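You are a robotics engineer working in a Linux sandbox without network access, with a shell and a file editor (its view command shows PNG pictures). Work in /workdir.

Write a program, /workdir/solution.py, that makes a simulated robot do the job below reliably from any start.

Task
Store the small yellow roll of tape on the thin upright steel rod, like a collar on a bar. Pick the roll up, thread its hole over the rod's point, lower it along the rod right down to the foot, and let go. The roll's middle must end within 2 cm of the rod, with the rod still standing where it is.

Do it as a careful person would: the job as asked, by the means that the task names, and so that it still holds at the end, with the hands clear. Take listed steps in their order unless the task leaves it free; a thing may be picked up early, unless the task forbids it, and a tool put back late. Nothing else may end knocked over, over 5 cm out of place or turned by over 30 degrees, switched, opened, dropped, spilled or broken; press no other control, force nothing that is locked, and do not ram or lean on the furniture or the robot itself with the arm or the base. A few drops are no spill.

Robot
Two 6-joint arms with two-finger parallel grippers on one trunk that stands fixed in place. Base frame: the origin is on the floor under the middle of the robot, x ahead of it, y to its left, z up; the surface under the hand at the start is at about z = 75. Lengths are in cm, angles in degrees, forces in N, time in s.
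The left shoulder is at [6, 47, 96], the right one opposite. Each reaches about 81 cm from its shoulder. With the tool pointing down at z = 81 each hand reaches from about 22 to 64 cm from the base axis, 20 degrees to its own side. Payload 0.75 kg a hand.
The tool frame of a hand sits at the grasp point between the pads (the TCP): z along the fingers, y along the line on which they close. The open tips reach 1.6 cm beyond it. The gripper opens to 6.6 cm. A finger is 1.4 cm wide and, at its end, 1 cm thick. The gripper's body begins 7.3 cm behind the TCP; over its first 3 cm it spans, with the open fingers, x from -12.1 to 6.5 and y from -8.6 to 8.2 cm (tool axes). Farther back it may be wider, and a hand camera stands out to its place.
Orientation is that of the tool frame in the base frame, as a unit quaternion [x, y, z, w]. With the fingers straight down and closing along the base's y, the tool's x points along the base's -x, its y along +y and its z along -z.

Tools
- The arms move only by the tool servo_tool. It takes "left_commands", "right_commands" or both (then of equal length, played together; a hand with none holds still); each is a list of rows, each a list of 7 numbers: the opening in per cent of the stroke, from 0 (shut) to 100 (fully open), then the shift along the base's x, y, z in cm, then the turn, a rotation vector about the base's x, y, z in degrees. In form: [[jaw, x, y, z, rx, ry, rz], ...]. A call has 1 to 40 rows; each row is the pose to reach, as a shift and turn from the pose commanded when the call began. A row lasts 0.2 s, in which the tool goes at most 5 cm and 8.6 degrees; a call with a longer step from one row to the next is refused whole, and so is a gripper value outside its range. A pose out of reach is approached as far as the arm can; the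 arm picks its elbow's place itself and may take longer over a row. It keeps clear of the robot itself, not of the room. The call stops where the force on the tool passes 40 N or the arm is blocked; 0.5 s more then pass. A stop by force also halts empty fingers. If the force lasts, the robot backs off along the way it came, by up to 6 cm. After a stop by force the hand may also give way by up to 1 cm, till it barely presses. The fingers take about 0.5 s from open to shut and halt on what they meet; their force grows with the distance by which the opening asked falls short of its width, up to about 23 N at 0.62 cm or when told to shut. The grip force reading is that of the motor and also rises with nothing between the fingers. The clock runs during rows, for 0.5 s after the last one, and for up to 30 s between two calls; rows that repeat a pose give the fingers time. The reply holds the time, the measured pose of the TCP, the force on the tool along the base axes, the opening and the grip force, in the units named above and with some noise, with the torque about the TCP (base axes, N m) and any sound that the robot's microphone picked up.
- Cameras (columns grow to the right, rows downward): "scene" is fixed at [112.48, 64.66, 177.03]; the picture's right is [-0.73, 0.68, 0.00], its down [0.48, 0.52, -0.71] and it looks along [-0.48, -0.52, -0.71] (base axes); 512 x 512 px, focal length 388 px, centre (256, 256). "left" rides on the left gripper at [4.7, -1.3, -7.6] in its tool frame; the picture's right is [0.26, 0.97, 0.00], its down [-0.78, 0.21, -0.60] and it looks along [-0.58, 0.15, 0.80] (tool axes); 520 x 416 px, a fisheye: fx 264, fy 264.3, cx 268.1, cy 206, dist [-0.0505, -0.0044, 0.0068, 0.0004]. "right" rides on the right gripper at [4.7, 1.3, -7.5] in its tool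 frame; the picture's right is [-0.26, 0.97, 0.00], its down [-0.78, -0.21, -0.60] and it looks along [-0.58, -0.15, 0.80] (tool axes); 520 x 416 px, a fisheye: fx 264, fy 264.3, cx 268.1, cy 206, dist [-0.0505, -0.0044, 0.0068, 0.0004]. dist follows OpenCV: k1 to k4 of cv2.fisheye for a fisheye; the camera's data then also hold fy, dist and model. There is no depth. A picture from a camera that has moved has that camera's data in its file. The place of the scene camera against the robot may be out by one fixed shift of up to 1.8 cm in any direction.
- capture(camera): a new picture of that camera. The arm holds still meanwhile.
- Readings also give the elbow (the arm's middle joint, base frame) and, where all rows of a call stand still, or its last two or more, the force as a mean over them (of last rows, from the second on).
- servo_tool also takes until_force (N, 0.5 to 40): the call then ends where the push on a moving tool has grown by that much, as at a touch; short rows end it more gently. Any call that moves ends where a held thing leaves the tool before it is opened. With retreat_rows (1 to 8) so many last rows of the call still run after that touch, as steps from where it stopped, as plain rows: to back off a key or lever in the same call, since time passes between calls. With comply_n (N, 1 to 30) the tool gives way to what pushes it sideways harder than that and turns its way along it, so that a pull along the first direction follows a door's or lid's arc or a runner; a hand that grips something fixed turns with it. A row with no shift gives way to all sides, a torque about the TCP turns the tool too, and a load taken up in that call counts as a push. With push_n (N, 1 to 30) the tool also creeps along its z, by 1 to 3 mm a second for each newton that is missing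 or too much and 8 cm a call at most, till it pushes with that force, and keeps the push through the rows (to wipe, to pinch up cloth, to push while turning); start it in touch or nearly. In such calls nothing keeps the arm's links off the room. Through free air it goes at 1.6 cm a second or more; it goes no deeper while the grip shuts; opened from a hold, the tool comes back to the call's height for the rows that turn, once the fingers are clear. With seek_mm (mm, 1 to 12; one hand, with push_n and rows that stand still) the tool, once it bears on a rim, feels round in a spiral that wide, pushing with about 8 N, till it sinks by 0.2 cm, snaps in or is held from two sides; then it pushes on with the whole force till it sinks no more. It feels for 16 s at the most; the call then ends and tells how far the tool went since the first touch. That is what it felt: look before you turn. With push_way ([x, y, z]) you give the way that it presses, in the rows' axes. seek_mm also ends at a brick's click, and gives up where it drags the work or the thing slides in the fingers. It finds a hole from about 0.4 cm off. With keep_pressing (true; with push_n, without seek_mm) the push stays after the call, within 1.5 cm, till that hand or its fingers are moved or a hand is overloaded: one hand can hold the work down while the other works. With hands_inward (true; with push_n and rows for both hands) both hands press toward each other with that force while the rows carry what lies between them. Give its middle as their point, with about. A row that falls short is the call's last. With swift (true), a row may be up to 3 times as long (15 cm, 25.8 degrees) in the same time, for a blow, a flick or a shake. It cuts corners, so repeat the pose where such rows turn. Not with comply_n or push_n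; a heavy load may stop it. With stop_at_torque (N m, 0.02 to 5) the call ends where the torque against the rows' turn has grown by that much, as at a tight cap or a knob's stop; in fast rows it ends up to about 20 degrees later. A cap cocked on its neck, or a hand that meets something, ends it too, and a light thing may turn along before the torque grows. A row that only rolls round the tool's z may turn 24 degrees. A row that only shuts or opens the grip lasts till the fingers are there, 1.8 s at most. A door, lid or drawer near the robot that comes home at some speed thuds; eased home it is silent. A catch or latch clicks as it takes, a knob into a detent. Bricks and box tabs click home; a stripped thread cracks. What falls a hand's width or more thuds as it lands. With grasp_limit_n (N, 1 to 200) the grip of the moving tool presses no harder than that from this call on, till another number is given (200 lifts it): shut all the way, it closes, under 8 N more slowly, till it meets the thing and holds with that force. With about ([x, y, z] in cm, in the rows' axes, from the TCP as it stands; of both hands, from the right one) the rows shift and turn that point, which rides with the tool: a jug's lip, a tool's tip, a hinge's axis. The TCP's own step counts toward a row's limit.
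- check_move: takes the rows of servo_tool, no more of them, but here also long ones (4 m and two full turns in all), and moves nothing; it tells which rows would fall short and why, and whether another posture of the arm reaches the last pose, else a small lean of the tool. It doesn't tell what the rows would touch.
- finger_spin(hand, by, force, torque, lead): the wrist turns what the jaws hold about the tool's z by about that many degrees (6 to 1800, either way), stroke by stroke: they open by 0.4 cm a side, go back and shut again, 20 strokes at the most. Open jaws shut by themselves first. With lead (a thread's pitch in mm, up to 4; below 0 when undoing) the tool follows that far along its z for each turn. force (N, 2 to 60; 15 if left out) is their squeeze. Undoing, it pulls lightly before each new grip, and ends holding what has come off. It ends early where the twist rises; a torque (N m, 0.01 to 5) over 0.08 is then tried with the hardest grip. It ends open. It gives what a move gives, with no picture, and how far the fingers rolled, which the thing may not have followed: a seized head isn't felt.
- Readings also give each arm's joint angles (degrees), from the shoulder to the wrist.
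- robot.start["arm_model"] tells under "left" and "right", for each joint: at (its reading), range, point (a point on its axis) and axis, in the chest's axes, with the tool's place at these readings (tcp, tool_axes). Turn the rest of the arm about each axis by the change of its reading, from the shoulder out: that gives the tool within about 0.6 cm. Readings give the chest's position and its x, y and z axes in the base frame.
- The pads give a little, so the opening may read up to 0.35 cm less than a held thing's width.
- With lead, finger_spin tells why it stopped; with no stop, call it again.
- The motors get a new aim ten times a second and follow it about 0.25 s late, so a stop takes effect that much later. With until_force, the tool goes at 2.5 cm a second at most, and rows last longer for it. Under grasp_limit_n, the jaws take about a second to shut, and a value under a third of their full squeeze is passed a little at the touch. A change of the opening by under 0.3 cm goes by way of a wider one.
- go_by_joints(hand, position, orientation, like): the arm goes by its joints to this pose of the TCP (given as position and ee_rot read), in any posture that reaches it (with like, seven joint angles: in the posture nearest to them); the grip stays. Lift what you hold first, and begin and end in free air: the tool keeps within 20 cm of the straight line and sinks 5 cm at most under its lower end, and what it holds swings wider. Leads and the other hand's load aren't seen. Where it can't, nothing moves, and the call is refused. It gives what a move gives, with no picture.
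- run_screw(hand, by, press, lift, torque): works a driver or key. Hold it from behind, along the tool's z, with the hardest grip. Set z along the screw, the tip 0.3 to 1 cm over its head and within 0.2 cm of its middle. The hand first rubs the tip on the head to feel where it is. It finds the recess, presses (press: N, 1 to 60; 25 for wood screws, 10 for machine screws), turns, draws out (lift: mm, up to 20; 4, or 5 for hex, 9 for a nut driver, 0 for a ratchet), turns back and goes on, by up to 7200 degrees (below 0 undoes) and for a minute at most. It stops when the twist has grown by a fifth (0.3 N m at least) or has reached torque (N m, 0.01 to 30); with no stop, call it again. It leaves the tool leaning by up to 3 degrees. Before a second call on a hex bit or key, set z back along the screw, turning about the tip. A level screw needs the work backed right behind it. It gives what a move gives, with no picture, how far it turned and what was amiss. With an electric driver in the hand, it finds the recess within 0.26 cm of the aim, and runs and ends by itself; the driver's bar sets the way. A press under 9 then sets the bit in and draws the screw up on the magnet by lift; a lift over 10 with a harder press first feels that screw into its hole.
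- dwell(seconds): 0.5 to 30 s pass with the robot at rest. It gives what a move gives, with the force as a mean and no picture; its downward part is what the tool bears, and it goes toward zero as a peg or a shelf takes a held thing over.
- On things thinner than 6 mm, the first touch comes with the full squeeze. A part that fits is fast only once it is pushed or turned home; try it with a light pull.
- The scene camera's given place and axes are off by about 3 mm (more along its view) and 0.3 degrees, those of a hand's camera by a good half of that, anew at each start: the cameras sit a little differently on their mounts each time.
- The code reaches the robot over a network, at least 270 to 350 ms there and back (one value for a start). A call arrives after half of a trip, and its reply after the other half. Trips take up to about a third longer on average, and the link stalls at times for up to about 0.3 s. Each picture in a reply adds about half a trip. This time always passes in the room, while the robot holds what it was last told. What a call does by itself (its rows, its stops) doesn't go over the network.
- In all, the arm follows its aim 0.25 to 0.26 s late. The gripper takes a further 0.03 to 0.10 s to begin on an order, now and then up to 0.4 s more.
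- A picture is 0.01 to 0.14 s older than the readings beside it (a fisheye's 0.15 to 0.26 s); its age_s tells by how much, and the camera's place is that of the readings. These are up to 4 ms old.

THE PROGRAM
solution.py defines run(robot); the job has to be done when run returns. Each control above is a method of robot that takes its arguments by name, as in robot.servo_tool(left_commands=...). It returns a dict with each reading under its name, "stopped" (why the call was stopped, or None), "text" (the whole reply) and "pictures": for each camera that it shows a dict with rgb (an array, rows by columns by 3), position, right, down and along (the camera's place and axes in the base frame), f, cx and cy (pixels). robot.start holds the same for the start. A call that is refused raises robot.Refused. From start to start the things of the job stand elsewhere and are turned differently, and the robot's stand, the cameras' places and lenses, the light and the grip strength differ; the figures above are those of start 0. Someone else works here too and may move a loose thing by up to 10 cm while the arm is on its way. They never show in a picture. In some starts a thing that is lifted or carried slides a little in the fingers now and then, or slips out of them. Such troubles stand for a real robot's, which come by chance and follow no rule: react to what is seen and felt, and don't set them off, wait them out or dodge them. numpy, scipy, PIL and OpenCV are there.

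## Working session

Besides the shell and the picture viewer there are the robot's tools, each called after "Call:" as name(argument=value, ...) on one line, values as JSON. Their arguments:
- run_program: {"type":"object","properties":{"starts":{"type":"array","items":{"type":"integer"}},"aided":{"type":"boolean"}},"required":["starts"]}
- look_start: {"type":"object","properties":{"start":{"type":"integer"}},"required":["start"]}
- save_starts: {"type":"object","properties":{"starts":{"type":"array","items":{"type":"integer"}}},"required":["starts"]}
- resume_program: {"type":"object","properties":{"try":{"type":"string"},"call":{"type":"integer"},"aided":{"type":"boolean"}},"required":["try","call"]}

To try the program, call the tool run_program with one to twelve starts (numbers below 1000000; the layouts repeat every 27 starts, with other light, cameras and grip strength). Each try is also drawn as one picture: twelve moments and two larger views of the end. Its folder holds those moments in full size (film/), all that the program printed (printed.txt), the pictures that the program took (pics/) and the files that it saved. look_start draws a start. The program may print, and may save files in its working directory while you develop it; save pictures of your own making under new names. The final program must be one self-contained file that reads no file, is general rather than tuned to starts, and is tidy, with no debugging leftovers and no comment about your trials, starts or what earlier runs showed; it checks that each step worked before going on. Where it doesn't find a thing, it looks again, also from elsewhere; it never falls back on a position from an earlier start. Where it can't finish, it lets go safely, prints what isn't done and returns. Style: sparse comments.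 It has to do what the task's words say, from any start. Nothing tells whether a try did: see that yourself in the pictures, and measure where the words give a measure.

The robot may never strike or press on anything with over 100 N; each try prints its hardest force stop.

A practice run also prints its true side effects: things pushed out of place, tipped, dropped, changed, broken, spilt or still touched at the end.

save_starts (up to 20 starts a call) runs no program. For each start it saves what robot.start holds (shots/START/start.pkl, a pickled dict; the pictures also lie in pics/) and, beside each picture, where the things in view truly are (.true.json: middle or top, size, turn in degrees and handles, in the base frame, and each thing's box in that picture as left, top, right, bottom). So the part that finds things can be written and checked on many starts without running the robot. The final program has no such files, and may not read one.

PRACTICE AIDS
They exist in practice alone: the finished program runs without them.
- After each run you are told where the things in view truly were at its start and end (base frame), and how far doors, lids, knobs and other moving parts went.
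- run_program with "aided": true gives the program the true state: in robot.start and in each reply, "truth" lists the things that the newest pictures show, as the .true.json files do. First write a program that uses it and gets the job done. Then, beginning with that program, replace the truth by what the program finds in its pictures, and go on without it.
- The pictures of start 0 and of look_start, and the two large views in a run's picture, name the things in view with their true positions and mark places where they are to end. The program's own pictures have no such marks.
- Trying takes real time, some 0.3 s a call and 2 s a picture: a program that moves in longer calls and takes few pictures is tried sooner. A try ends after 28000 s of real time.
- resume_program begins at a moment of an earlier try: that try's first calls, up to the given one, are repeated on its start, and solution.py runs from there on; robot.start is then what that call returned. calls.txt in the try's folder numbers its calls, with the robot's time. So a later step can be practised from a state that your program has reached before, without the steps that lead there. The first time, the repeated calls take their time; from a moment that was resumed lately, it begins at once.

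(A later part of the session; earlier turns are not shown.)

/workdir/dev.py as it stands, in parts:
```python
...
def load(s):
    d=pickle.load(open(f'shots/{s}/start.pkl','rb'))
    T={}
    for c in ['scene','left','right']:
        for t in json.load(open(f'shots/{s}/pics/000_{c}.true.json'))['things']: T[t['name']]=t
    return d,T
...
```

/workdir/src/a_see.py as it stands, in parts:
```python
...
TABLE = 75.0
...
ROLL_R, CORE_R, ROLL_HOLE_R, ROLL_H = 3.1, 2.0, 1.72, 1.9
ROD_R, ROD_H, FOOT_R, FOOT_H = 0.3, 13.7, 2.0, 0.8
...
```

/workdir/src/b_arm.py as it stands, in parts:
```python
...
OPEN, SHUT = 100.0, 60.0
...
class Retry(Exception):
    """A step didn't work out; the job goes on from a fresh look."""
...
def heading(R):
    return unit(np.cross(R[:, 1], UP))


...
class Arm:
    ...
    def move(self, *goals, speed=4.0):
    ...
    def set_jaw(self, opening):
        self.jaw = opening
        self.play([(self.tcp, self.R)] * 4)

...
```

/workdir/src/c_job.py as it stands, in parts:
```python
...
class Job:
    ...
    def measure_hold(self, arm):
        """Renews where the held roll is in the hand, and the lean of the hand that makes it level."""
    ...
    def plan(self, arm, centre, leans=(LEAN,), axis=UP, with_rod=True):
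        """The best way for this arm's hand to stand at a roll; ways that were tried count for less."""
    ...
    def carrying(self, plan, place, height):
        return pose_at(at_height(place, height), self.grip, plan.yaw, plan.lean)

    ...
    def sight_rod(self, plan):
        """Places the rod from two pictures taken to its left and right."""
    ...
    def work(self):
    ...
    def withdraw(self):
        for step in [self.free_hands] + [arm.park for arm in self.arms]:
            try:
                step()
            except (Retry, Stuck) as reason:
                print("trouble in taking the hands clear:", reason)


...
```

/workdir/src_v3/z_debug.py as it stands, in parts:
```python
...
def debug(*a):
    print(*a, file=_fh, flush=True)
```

View /workdir/pics/a.png

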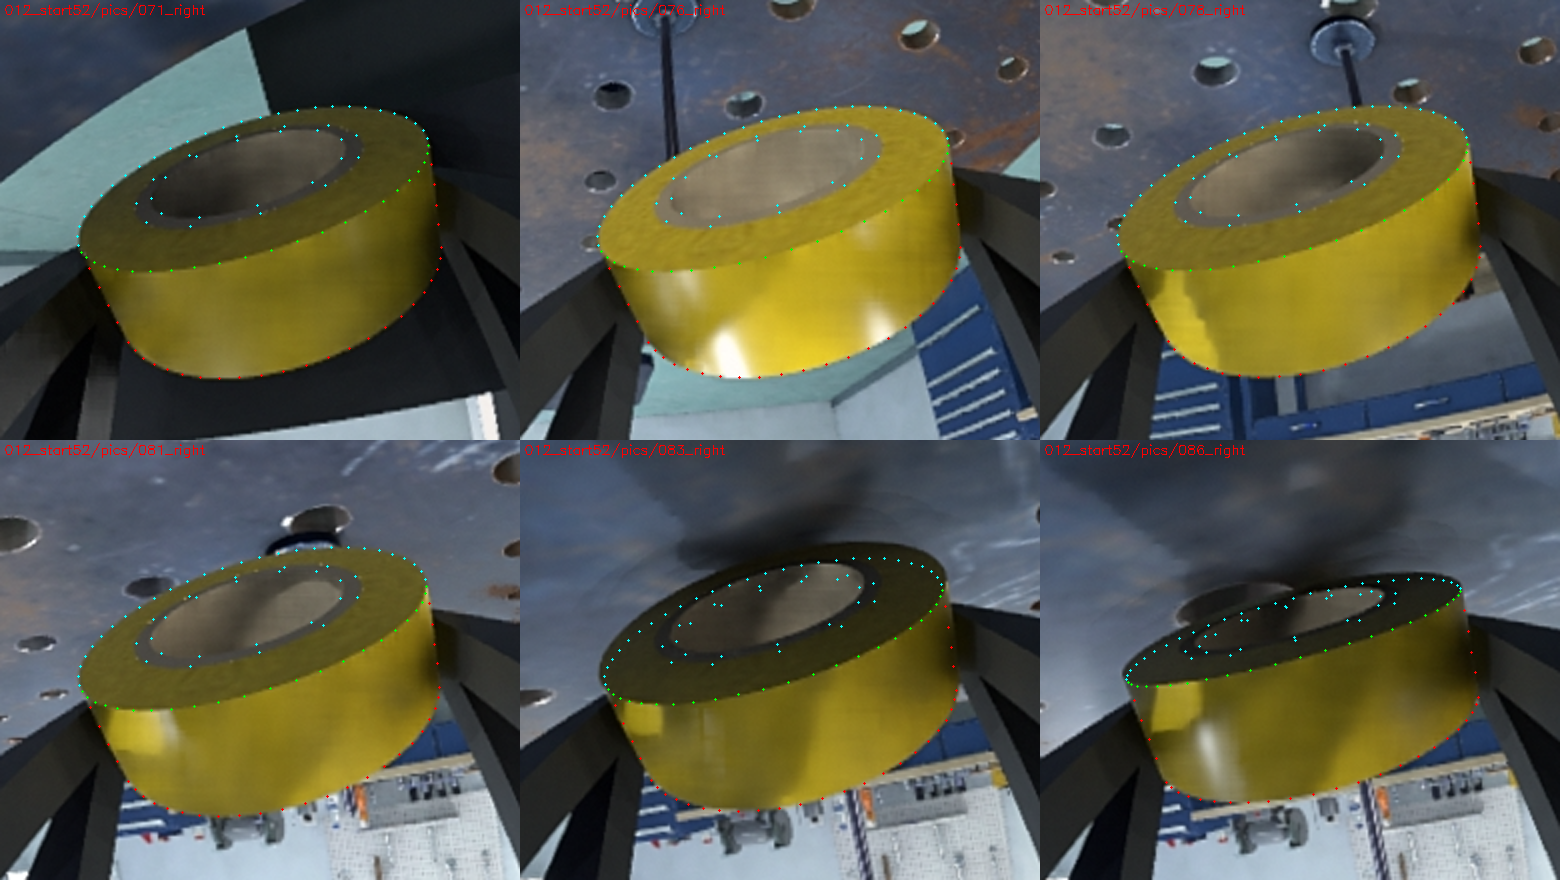

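```bash
cd /workdir && python - <<'EOF'
import pickle
for s in (2,6,7,8,13,17,18,33,34,35,36):
    print(s, round(pickle.load(open(f'shots/{s}/start.pkl','rb'))['left_position'][0],2))
EOF
cat > src/y_drop.py <<'EOF'


def run(robot):
    x = round(robot.start["left_position"][0], 2)
    case = CASES[min(CASES, key=lambda k: abs(k - x))]
    print("case", case)
    job = Job(robot)
    real = job.thread

    def once(plan):
        job.thread = real
        arm = plan.arm
        if case[0] == "rod":
            job.rod = job.rod + [4, -5]
            return real(plan)
        job.sight_rod(plan)
        top = TABLE + ROD_H + ROLL_H / 2
        place = job.rod + case[1] * heading(arm.R)[:2] + case[2] * arm.R[:2, 1]
        for h in (top + 6, top + 2) + case[3]:
            arm.move(job.carrying(plan, place, h), speed=1.5)
            job.measure_hold(arm)
        arm.set_jaw(OPEN)
        arm.set_jaw(SHUT)
        debug("PRELUDE DONE")
        raise Retry("dropped on purpose")

    job.thread = once
    try:
        job.work()
        print("done")
    except Stuck as e:
        print("stuck", e)
    job.withdraw()
EOF
python - <<'EOF'
import pickle
cases={2:("drop",0,0,(86.5,)),6:("drop",2.4,0,()),7:("rod",),13:("drop",0,-2.3,()),17:("drop",-4.0,0,(84,79)),18:("drop",-2.6,0.5,())}
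d={round(pickle.load(open(f'/workdir/shots/{s}/start.pkl','rb'))['left_position'][0],2):c for s,c in cases.items()}
open('/workdir/src/y_drop.py','a').write(f"\n\nCASES = {d}\n")
EOF
cat src/a_see.py src/b_arm.py src/c_job.py src/y_drop.py src/z_debug.py > solution.py; python -c "import solution"
```

```text
2 35.7
6 38.98
7 46.98
8 46.67
13 32.16
17 34.14
18 34.23
33 38.38
34 35.29
35 31.96
36 44.3
```

Call:
run_program(starts=[2,6,7,13,17,18], aided=true)

```text
start 2: the program ran to its end; ended at 131 s after 59 calls; force stops 0; side effects: insulating tape was dropped, not set down; picture: runs/013_start2/film.png
truly, at the start (base frame, cm): insulating tape middle [31.4, 15.5, 75.9], turned 26.0 degrees; welding table top top [60.0, 0.0, 75.0], turned -90.0 degrees; thin pointed rod middle [41.7, 15.0, 81.9], turned -90.0 degrees; masking tape middle [51.0, -8.3, 76.2], turned -90.0 degrees
truly, at the end (base frame, cm): insulating tape middle [41.7, 15.1, 76.7], turned 6.0 degrees; welding table top top [60.0, 0.0, 75.0], turned -90.0 degrees; thin pointed rod middle [41.7, 15.0, 81.8], turned -90.0 degrees
case ('drop', 0, 0, (86.5,))
trying again: the roll has been moved
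trying again: dropped on purpose
done

start 6: the program ran to its end; ended at 183 s after 91 calls; force stops 0; side effects: insulating tape tipped; picture: runs/013_start6/film.png
truly, at the start (base frame, cm): insulating tape middle [45.6, -6.8, 75.9], turned 111.0 degrees; welding table top top [60.0, 5.0, 75.0], turned -90.0 degrees; thin pointed rod middle [48.5, 7.9, 81.9], turned -90.0 degrees; masking tape middle [51.0, -29.7, 76.2], turned -90.0 degrees
truly, at the end (base frame, cm): insulating tape middle [48.1, 7.6, 76.7], turned -93.0 degrees; welding table top top [60.0, 5.0, 75.0], turned -90.0 degrees; masking tape middle [51.0, -29.7, 76.2], turned -90.0 degrees
case ('drop', 2.4, 0, ())
trying again: the roll slipped out
trying again: the roll slipped out
done

start 7: the program ran to its end; ended at 180 s after 91 calls; force stops 0; side effects: none; picture: runs/013_start7/film.png
truly, at the start (base frame, cm): insulating tape middle [29.1, -6.6, 75.9], turned -100.0 degrees; welding table top top [60.0, 0.0, 75.0], turned -90.0 degrees; thin pointed rod middle [54.7, 24.5, 81.9], turned -90.0 degrees; masking tape middle [51.5, -26.8, 76.2], turned -90.0 degrees
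truly, at the end (base frame, cm): insulating tape middle [54.9, 24.4, 76.7], turned -51.0 degrees; welding table top top [60.0, 0.0, 75.0], turned -90.0 degrees; masking tape middle [51.5, -26.8, 76.2], turned -90.0 degrees; thin pointed rod middle [54.7, 24.5, 81.8], turned -90.0 degrees
case ('rod',)
trying again: the rod isn't where it was
done

start 13: the program ran to its end; ended at 185 s after 82 calls; force stops 0; side effects: insulating tape was dropped, not set down; picture: runs/013_start13/film.png
truly, at the start (base frame, cm): insulating tape middle [32.4, -9.4, 75.9], turned -27.0 degrees; welding table top top [60.0, -5.0, 75.0], turned -90.0 degrees; thin pointed rod middle [47.9, 10.1, 81.9], turned -90.0 degrees; masking tape middle [40.5, -26.5, 76.2], turned -90.0 degrees
truly, at the end (base frame, cm): insulating tape middle [48.1, 9.5, 76.7], turned -44.0 degrees; welding table top top [60.0, -5.0, 75.0], turned -90.0 degrees; masking tape middle [40.5, -26.5, 76.2], turned -90.0 degrees
case ('drop', 0, -2.3, ())
trying again: dropped on purpose
done

start 17: the program ran to its end; ended at 196 s after 98 calls; force stops 0; side effects: none; picture: runs/013_start17/film.png
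truly, at the start (base frame, cm): insulating tape middle [32.9, 4.2, 75.9], turned -85.0 degrees; welding table top top [60.0, 0.0, 75.0], turned -90.0 degrees; thin pointed rod middle [48.3, 5.8, 81.9], turned -90.0 degrees; masking tape middle [51.5, -17.2, 76.2], turned -90.0 degrees
truly, at the end (base frame, cm): insulating tape middle [48.3, 5.6, 76.7], turned -76.0 degrees; welding table top top [60.0, 0.0, 75.0], turned -90.0 degrees; masking tape middle [51.5, -17.2, 76.2], turned -90.0 degrees
case ('drop', -4.0, 0, (84, 79))
trying again: the roll has been moved
trying again: dropped on purpose
done

start 18: the program ran to its end; ended at 276 s after 138 calls; force stops 0; side effects: none; picture: runs/013_start18/film.png
truly, at the start (base frame, cm): insulating tape middle [42.2, 14.3, 75.9], turned 81.0 degrees; welding table top top [60.0, 0.0, 75.0], turned -90.0 degrees; masking tape middle [51.0, -8.2, 76.2], turned -90.0 degrees; thin pointed rod middle [52.6, 18.5, 81.9], turned -90.0 degrees
truly, at the end (base frame, cm): insulating tape middle [52.9, 18.0, 76.7], turned -40.0 degrees; welding table top top [60.0, 0.0, 75.0], turned -90.0 degrees; thin pointed rod middle [52.6, 18.5, 81.8], turned -90.0 degrees
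case ('drop', -2.6, 0.5, ())
trying again: the roll has been moved
trying again: dropped on purpose
trying again: the roll has been moved
done
```

```bash
cd /workdir && for s in 13 6 18; do echo "=== $s"; grep -v "^  look" runs/013_start$s/debug.txt | awk '/^rod /{f=1} f' | grep -v "^  move\|^station\|^  roll.*\] 0.9\|^  roll.*\] 1.0" | cut -c1-190 | head -48; done
```

```text
=== 13
rod [48.   10.07] [0.99 0.94]
  hold [0.39 0.02 0.78] 51.9 0.92 contact 1.3153846153846154
  hold [0.39 0.02 0.78] 51.9 0.92 contact 1.3153846153846154
PRELUDE DONE
RETRY dropped on purpose
survey rod [48.04  9.97] [0.9  0.72 0.71] roll Roll(centre=array([43.19,  8.93, 75.95]), axis=array([0., 0., 1.]), quality=0.0) blue [ 40.8 -26.8]
plans [(55, 52.0, 1.4), (46, 52.0, -inf), (-27, 52.0, 1.3), (-56, 52.0, -inf), (-20, 52.0, 2.04), (-13, 52.0, 0.64)]
  hold [0.19 0.02 0.86] 42.4 0.64 contact 1.705128205128205
  hold [0.2  0.01 0.85] 43.0 0.7 contact 1.6564102564102563
  hold [0.21 0.   0.85] 43.1 0.7 contact 1.6564102564102563
rod [47.94 10.15] [0.98 0.92]
  hold [ 0.21 -0.01  0.88] 43.3 0.73 contact 1.6564102564102563
hover 3.0 [0.58 0.06 0.14] [47.91 10.13] [0.97 0.92 0.29]
  hold [ 0.2  -0.01  0.9 ] 43.2 0.65 contact 1.6564102564102563
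hover 1.2 [ 0.02 -0.12  0.1 ] [47.94  9.95] [0.93 0.89 0.49]
  hold [0.2  0.01 0.84] 42.8 0.73 contact 1.6564102564102563
lower 87.15 [ 0.02 -0.02  0.25]
  hold [0.21 0.   0.87] 43.2 0.68 contact 1.6564102564102563
lower 82.75 [ 0.48  0.39 -0.01]
  hold [0.21 0.   0.85] 43.1 0.69 contact 1.6564102564102563
lower 78.75 [-0.42  0.36 -0.49]
  hold [ 0.23 -0.01  0.85] 43.7 0.68 contact 1.6076923076923075
lower 76.75 [-0.05 -0.32  0.37]
end Roll(centre=array([48.11,  9.54, 76.98]), axis=array([0., 0., 1.]), quality=np.float64(0.8981481481481481)) [48.64  9.2 ] 0.5296497775365911
=== 6
rod [47.93  7.73] [0.88 0.93]
  hold [0.87 0.   1.5 ] 50.9 0.96 contact 0.7307692307692307
hover 3.0 [0.19 0.09 0.63] [47.91  7.7 ] [0.88 0.94 0.23]
  hold [ 0.87 -0.    1.5 ] 50.9 0.95 contact 0.7307692307692307
hover 1.2 [-0.01 -0.01  0.01] [47.91  7.7 ] [0.88 0.95 0.5 ]
  hold [ 0.87 -0.    1.5 ] 50.9 0.94 contact 0.7307692307692307
lower 87.15 [ 0.08 -0.01 -0.27]
  hold [ 0.87 -0.01  1.5 ] 50.9 0.94 contact 0.7307692307692307
lower 82.75 [ 0.11 -0.01  0.26]
  hold [ 0.87 -0.    1.5 ] 50.9 0.97 contact 0.7307692307692307
lower 78.75 [ 0.15 -0.1   0.  ]
  hold [ 0.87 -0.    1.49] 50.6 0.92 contact 0.7307692307692307
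lower 76.75 [-0.21 -0.08  0.05]
end Roll(centre=array([47.67,  7.53, 76.89]), axis=array([0., 0., 1.]), quality=np.float64(0.9444444444444444)) [48.22  7.92] 0.8590589635074138
=== 18
rod [52.55 18.58] [0.82 0.93]
  hold [0.8  0.01 1.32] 50.4 0.95 contact 0.8282051282051281
  hold [0.8  0.02 1.31] 50.4 0.95 contact 0.8282051282051281
PRELUDE DONE
RETRY dropped on purpose
survey rod [52.68 18.44] [0.99 0.89 0.94] roll Roll(centre=array([34.45, 13.93, 75.95]), axis=array([0., 0., 1.]), quality=0.0) blue [50.8 -8. ]
plans [(-34, 52.0, 1.93), (-34, 32.0, 1.63), (27, 52.0, 1.88), (-65, 52.0, -inf), (-20, 52.0, 2.04), (-55, 52.0, -inf)]
  roll [35.93 12.29 78.23] [-0.53  0.85 -0.01] 0.88
RETRY the roll has been moved
survey rod [52.67 18.46] [0.99 0.71 0.93] roll Roll(centre=array([35.93, 12.29, 78.23]), axis=array([-0.53,  0.85, -0.01]), quality=np.float64(0.8773584905660378)) blue [50.8 -8. ]
plans [(-20, 52.0, 1.32), (-6, 10.0, 1.39), (-63, 52.0, -inf), (-63, 52.0, -inf), (-20, 52.0, 2.04), (-55, 52.0, -inf)]
  roll [35.95 12.27 78.37] [-0.53  0.85 -0.01] 0.86
  roll [36.   12.23 78.21] [-0.53  0.85 -0.01] 0.88
  roll [35.72 12.16 78.2 ] [-0.54  0.84 -0.  ] 0.89
  roll [35.67 11.94 78.12] [-0.61  0.8   0.  ] 0.87
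  hold [ 0.27 -0.    0.98] 100.1 0.71 contact 1.3641025641025641
put down at [38.    9.   75.95] -27.0 54.0
  hold [0.33 0.01 1.14] 99.6 0.82 contact 1.3153846153846154
  hold [0.3  0.02 1.18] 99.6 0.81 contact 1.3641025641025641
  hold [0.28 0.03 1.19] 99.3 0.76 contact 1.3641025641025641
lower 79.879368197345 [-0.51  0.36 -0.35]
  hold [0.28 0.02 1.19] 99.3 0.61 contact 1.3641025641025641
lower 77.879368197345 [ 0.06 -0.05  0.03]
survey rod [52.65 18.43] [0.99 0.78 0.88] roll Roll(centre=array([38.01,  8.18, 75.95]), axis=array([0., 0., 1.]), quality=0.0) blue [50.8 -8. ]
plans [(-20, 52.0, 2.04), (-27, 32.0, 1.68), (-20, 52.0, 1.17), (6, 32.0, 1.48), (-20, 52.0, 2.04), (-55, 52.0, -inf)]
  hold [0.38 0.02 0.87] 51.7 0.96 contact 1.3641025641025641
  hold [0.38 0.01 0.87] 51.8 0.99 contact 1.3641025641025641
  hold [0.37 0.02 0.88] 51.8 0.97 contact 1.3641025641025641
rod [52.66 18.47] [0.99 0.97]
  hold [0.37 0.01 0.88] 51.7 0.95 contact 1.3641025641025641
hover 3.0 [-0.19 -0.06 -0.14] [52.83 18.37] [0.98 0.98 0.37]
  hold [0.37 0.01 0.87] 51.7 0.94 contact 1.3641025641025641
hover 1.2 [-0.26 -0.1  -0.14] [52.92 18.26] [0.99 0.98 0.53]
  hold [0.37 0.01 0.87] 51.7 0.91 contact 1.3641025641025641
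lower 87.15 [-0.01  0.06  0.13]
  hold [0.37 0.02 0.88] 51.8 0.94 contact 1.3641025641025641
lower 82.75 [ 0.08  0.21 -0.14]
  hold [0.37 0.02 0.88] 51.7 0.94 contact 1.3641025641025641
lower 78.75 [-0.41  0.08 -0.14]
  hold [0.38 0.01 0.85] 52.3 0.94 contact 1.3641025641025641
lower 76.75 [-0.21 -0.09  0.25]
end Roll(centre=array([52.89, 18.1 , 76.91]), axis=array([0., 0., 1.]), quality=np.float64(0.9074074074074074)) [53.19 17.76] 0.5552272556349637
```

View /workdir/runs/013_start13/film.png

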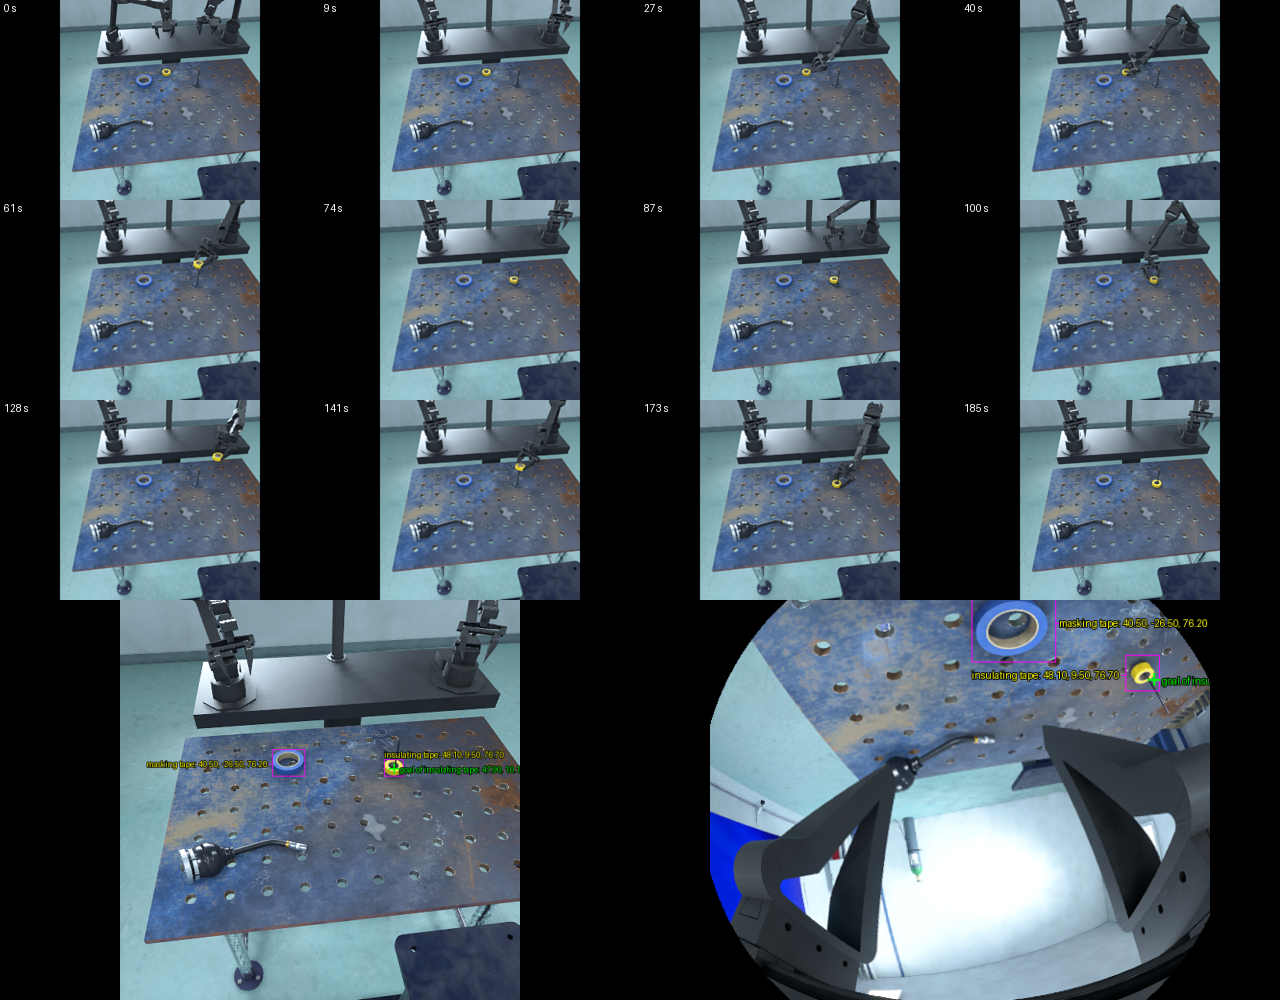

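```bash
cd /workdir && grep -v "^  look" runs/013_start6/debug.txt | grep -B7 -A8 "RETRY" | cut -c1-170; echo; grep -v "^  look" runs/008_start16/debug.txt | grep -B5 -A7 "left the tool" | cut -c1-170
```

```text
  roll [45.36 -7.09 76.32] [-0.  0.  1.] 0.94
station 4 miss -0.09 0.05 -0.11
  move left t=40.5 to=[44.82 -6.76 77.04] miss=[ 0.12 -0.07  0.01] turn=[ 0.08 -0.45 -0.15] w=5.97 F=[-5.8, 9.1, 7.6] q=[ 62.  57.   0.  70. -74.  24.  95.]
  move left t=42.8 to=[44.93 -6.83 82.56] miss=[-0.25  0.31 -2.65] turn=[-0.47  1.87  1.13] w=5.97 F=[8.5, -17.2, -12.0] q=[ 62.  53.   0.  71. -63.  26.  83.]
  hold [0.18 0.02 0.95] 50.7 0.92 contact 1.6076923076923075
  move left t=46.8 to=[44.64 -6.51 99.  ] miss=[ 0.4  -0.47 -6.14] turn=[-0.12 -0.27  0.17] w=4.01 F=[0.9, -2.5, 5.0] q=[ 62.  42.   0.  66. -42.  36.  58.]
stopped in row 7 (left hand): the held thing left the tool; the commanded pose is now the measured one
RETRY the roll slipped out
  move left t=48.8 to=[45.04 -6.98 92.86] miss=[-0.04 -0.01 -0.16] turn=[ 0.15 -0.03  0.33] w=6.6 F=[-2.2, 2.7, 4.3] q=[ 62.  42.   0.  66. -42.  36.  58.]
  move left t=50.5 to=[45.   -6.99 99.  ] miss=[-0.11  0.06 -3.43] turn=[-0.92  2.63  1.16] w=6.6 F=[0.3, -0.2, -8.4] q=[ 62.  41.   0.  61. -35.  43.  49.]
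  move left t=54.2 to=[ 28.  40. 104.] miss=[ 0.37 -0.02  3.68] turn=[ 1.26 -2.47 -1.39] w=6.6 F=[9.0, -4.4, 6.1] q=[ 13. -51.   0. 134.   8.  60.  -8.]
survey rod [48.13  7.92] [0.95 0.96 0.99] roll Roll(centre=array([ 46.36, -11.66,  75.95]), axis=array([0., 0., 1.]), quality=0.0) blue [ 50.8 -29.6]
plans [(13, 52.0, 0.62), (55, 52.0, -inf), (-20, 52.0, 2.04), (-27, 32.0, 1.68), (-20, 52.0, 2.04), (-20, 52.0, 1.67)]
  move right t=64.5 to=[ 39.31 -14.4   98.  ] miss=[-0.04 -0.41 -0.14] turn=[0.37 0.43 0.22] w=6.61 F=[-8.5, -11.8, -2.4] q=[ 52.   5.   0. 107. -30.  40.  47.]
  move right t=68.3 to=[ 39.31 -14.4   84.77] miss=[0.31 0.39 0.41] turn=[-0.24 -0.3   0.13] w=6.61 F=[2.3, 2.3, 5.0] q=[  56.   21.    0.  124. -117.   30.  141.]
  roll [ 46.39 -11.46  76.01] [-0.01 -0.    1.  ] 0.96
--
station 3 miss 0.00 -0.06 -0.05
  move right t=82.4 to=[ 45.96 -11.75  76.85] miss=[0.02 0.07 0.03] turn=[ 0.08  0.07 -0.02] w=6.61 F=[-9.9, -9.6, 7.4] q=[  51.   40.    0.  110. -129.   27.  150.]
  roll [ 46.47 -11.53  76.06] [0. 0. 1.] 1.0
station 4 miss 0.05 0.04 -0.03
  move right t=86.0 to=[ 45.98 -11.68  76.85] miss=[0.08 0.1  0.  ] turn=[-0.15 -0.09  0.09] w=5.92 F=[-6.7, -5.2, 7.9] q=[  51.   41.    0.  109. -129.   27.  150.]
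  move right t=88.6 to=[ 46.06 -11.58  82.35] miss=[-0.07 -0.09 -1.7 ] turn=[ 0.42  1.13 -0.37] w=3.99 F=[-0.1, 0.8, 0.8] q=[  51.   34.    0.  110. -117.   23.  137.]
stopped in row 7 (right hand): the held thing left the tool; the commanded pose is now the measured one
RETRY the roll slipped out
  move right t=90.7 to=[ 45.99 -11.67  80.65] miss=[-0.01 -0.05 -0.03] turn=[ 0.14  0.14 -0.19] w=6.62 F=[0.2, -1.5, -0.3] q=[  51.   34.    0.  110. -116.   23.  136.]
  move right t=93.4 to=[ 45.98 -11.72  99.  ] miss=[ 0.04  0.13 -1.63] turn=[ 0.54  1.57 -0.51] w=6.62 F=[0.5, -0.7, -9.7] q=[ 51.  14.   0. 103. -49.  28.  64.]
  move right t=96.9 to=[ 28. -40. 104.] miss=[0.47 0.27 2.65] turn=[-0.66 -2.31  1.07] w=6.62 F=[9.4, 5.8, 5.8] q=[ 21. -49.   0. 135.   0.  58.   2.]
survey rod [48.22  7.84] [0.95 0.96 0.99] roll Roll(centre=array([ 46.15, -11.89,  75.95]), axis=array([0., 0., 1.]), quality=0.0) blue [ 50.8 -29.6]
plans [(13, 52.0, 0.63), (56, 52.0, -inf), (-34, 52.0, 1.93), (-27, 32.0, 1.68), (-20, 52.0, 2.04), (-20, 52.0, 1.68)]
  move right t=106.7 to=[ 38.64 -12.84  98.  ] miss=[-0.24 -0.33 -0.51] turn=[-0.06  0.49 -0.47] w=6.62 F=[-7.2, -12.9, -3.2] q=[ 58.  10.   0. 101. -37.  51.  67.]
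  move right t=110.5 to=[ 38.64 -12.84  84.77] miss=[0.08 0.2  0.52] turn=[-0.57 -0.41  0.57] w=6.62 F=[2.8, 3.8, 5.2] q=[ 63.  25.   0. 117. -92.  40. 130.]
  roll [ 46.27 -11.65  76.06] [-0. -0.  1.] 0.97

station 4 miss -0.03 0.02 -0.13
  move left t=102.5 to=[40.33  0.45 76.76] miss=[ 0.05 -0.08  0.06] turn=[-0.01  0.11  0.02] w=6.0 F=[-5.9, 10.5, 6.2] q=[  62.   46.    0.   98. -122.   22.  134.]
  move left t=105.3 to=[40.38  0.36 81.82] miss=[-0.17  0.16 -1.86] turn=[-0.31  1.42  0.61] w=5.86 F=[7.8, -13.0, -10.1] q=[  62.   40.    0.   99. -109.   20.  120.]
  hold [1.04 0.01 1.75] 51.7 0.94
  move left t=109.6 to=[40.35  0.78 99.  ] miss=[ 0.27 -0.62 -0.34] turn=[-0.32  0.5   0.35] w=0.02 F=[0.1, 2.4, 0.3] q=[ 62.  21.   0.  90. -42.  29.  48.]
RETRY the left arm was stopped: stopped in row 9 (left hand): the held thing left the tool; the commanded pose is now the measured one
  move left t=111.8 to=[40.62  0.16 98.66] miss=[ 0.03 -0.07  0.07] turn=[ 0.22 -0.28  0.05] w=6.56 F=[1.5, -1.5, 1.1] q=[ 62.  21.   0.  90. -42.  29.  48.]
  move left t=115.7 to=[ 28.  40. 104.] miss=[ 0.19 -0.26  1.13] turn=[ 0.36 -0.51 -0.29] w=6.56 F=[8.9, -6.0, 6.1] q=[ 22. -50.   0. 138.   1.  57.  -6.]
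survey rod [44.22 17.53] [0.95 0.97 0.76] roll [42.4  -4.22 75.95] blue [ 50.8 -32.4]
plans [(20, 1.97), (-20, 2.04), (-20, 2.04), (-59, -inf)]
  move left t=125.1 to=[36.17  0.08 98.  ] miss=[-0.42  0.64 -0.61] turn=[-0.53  0.33  0.04] w=6.56 F=[-7.9, 17.7, -4.0] q=[ 64.  21.   0.  87. -28.  45.  38.]
  move left t=128.8 to=[36.17  0.08 84.77] miss=[ 0.11 -0.52  0.58] turn=[ 0.51 -0.4  -0.24] w=6.56 F=[3.3, -4.0, 4.6] q=[  67.   33.    0.  102. -102.   27.  116.]
  roll [42.7  -3.87 76.11] 1.0
```

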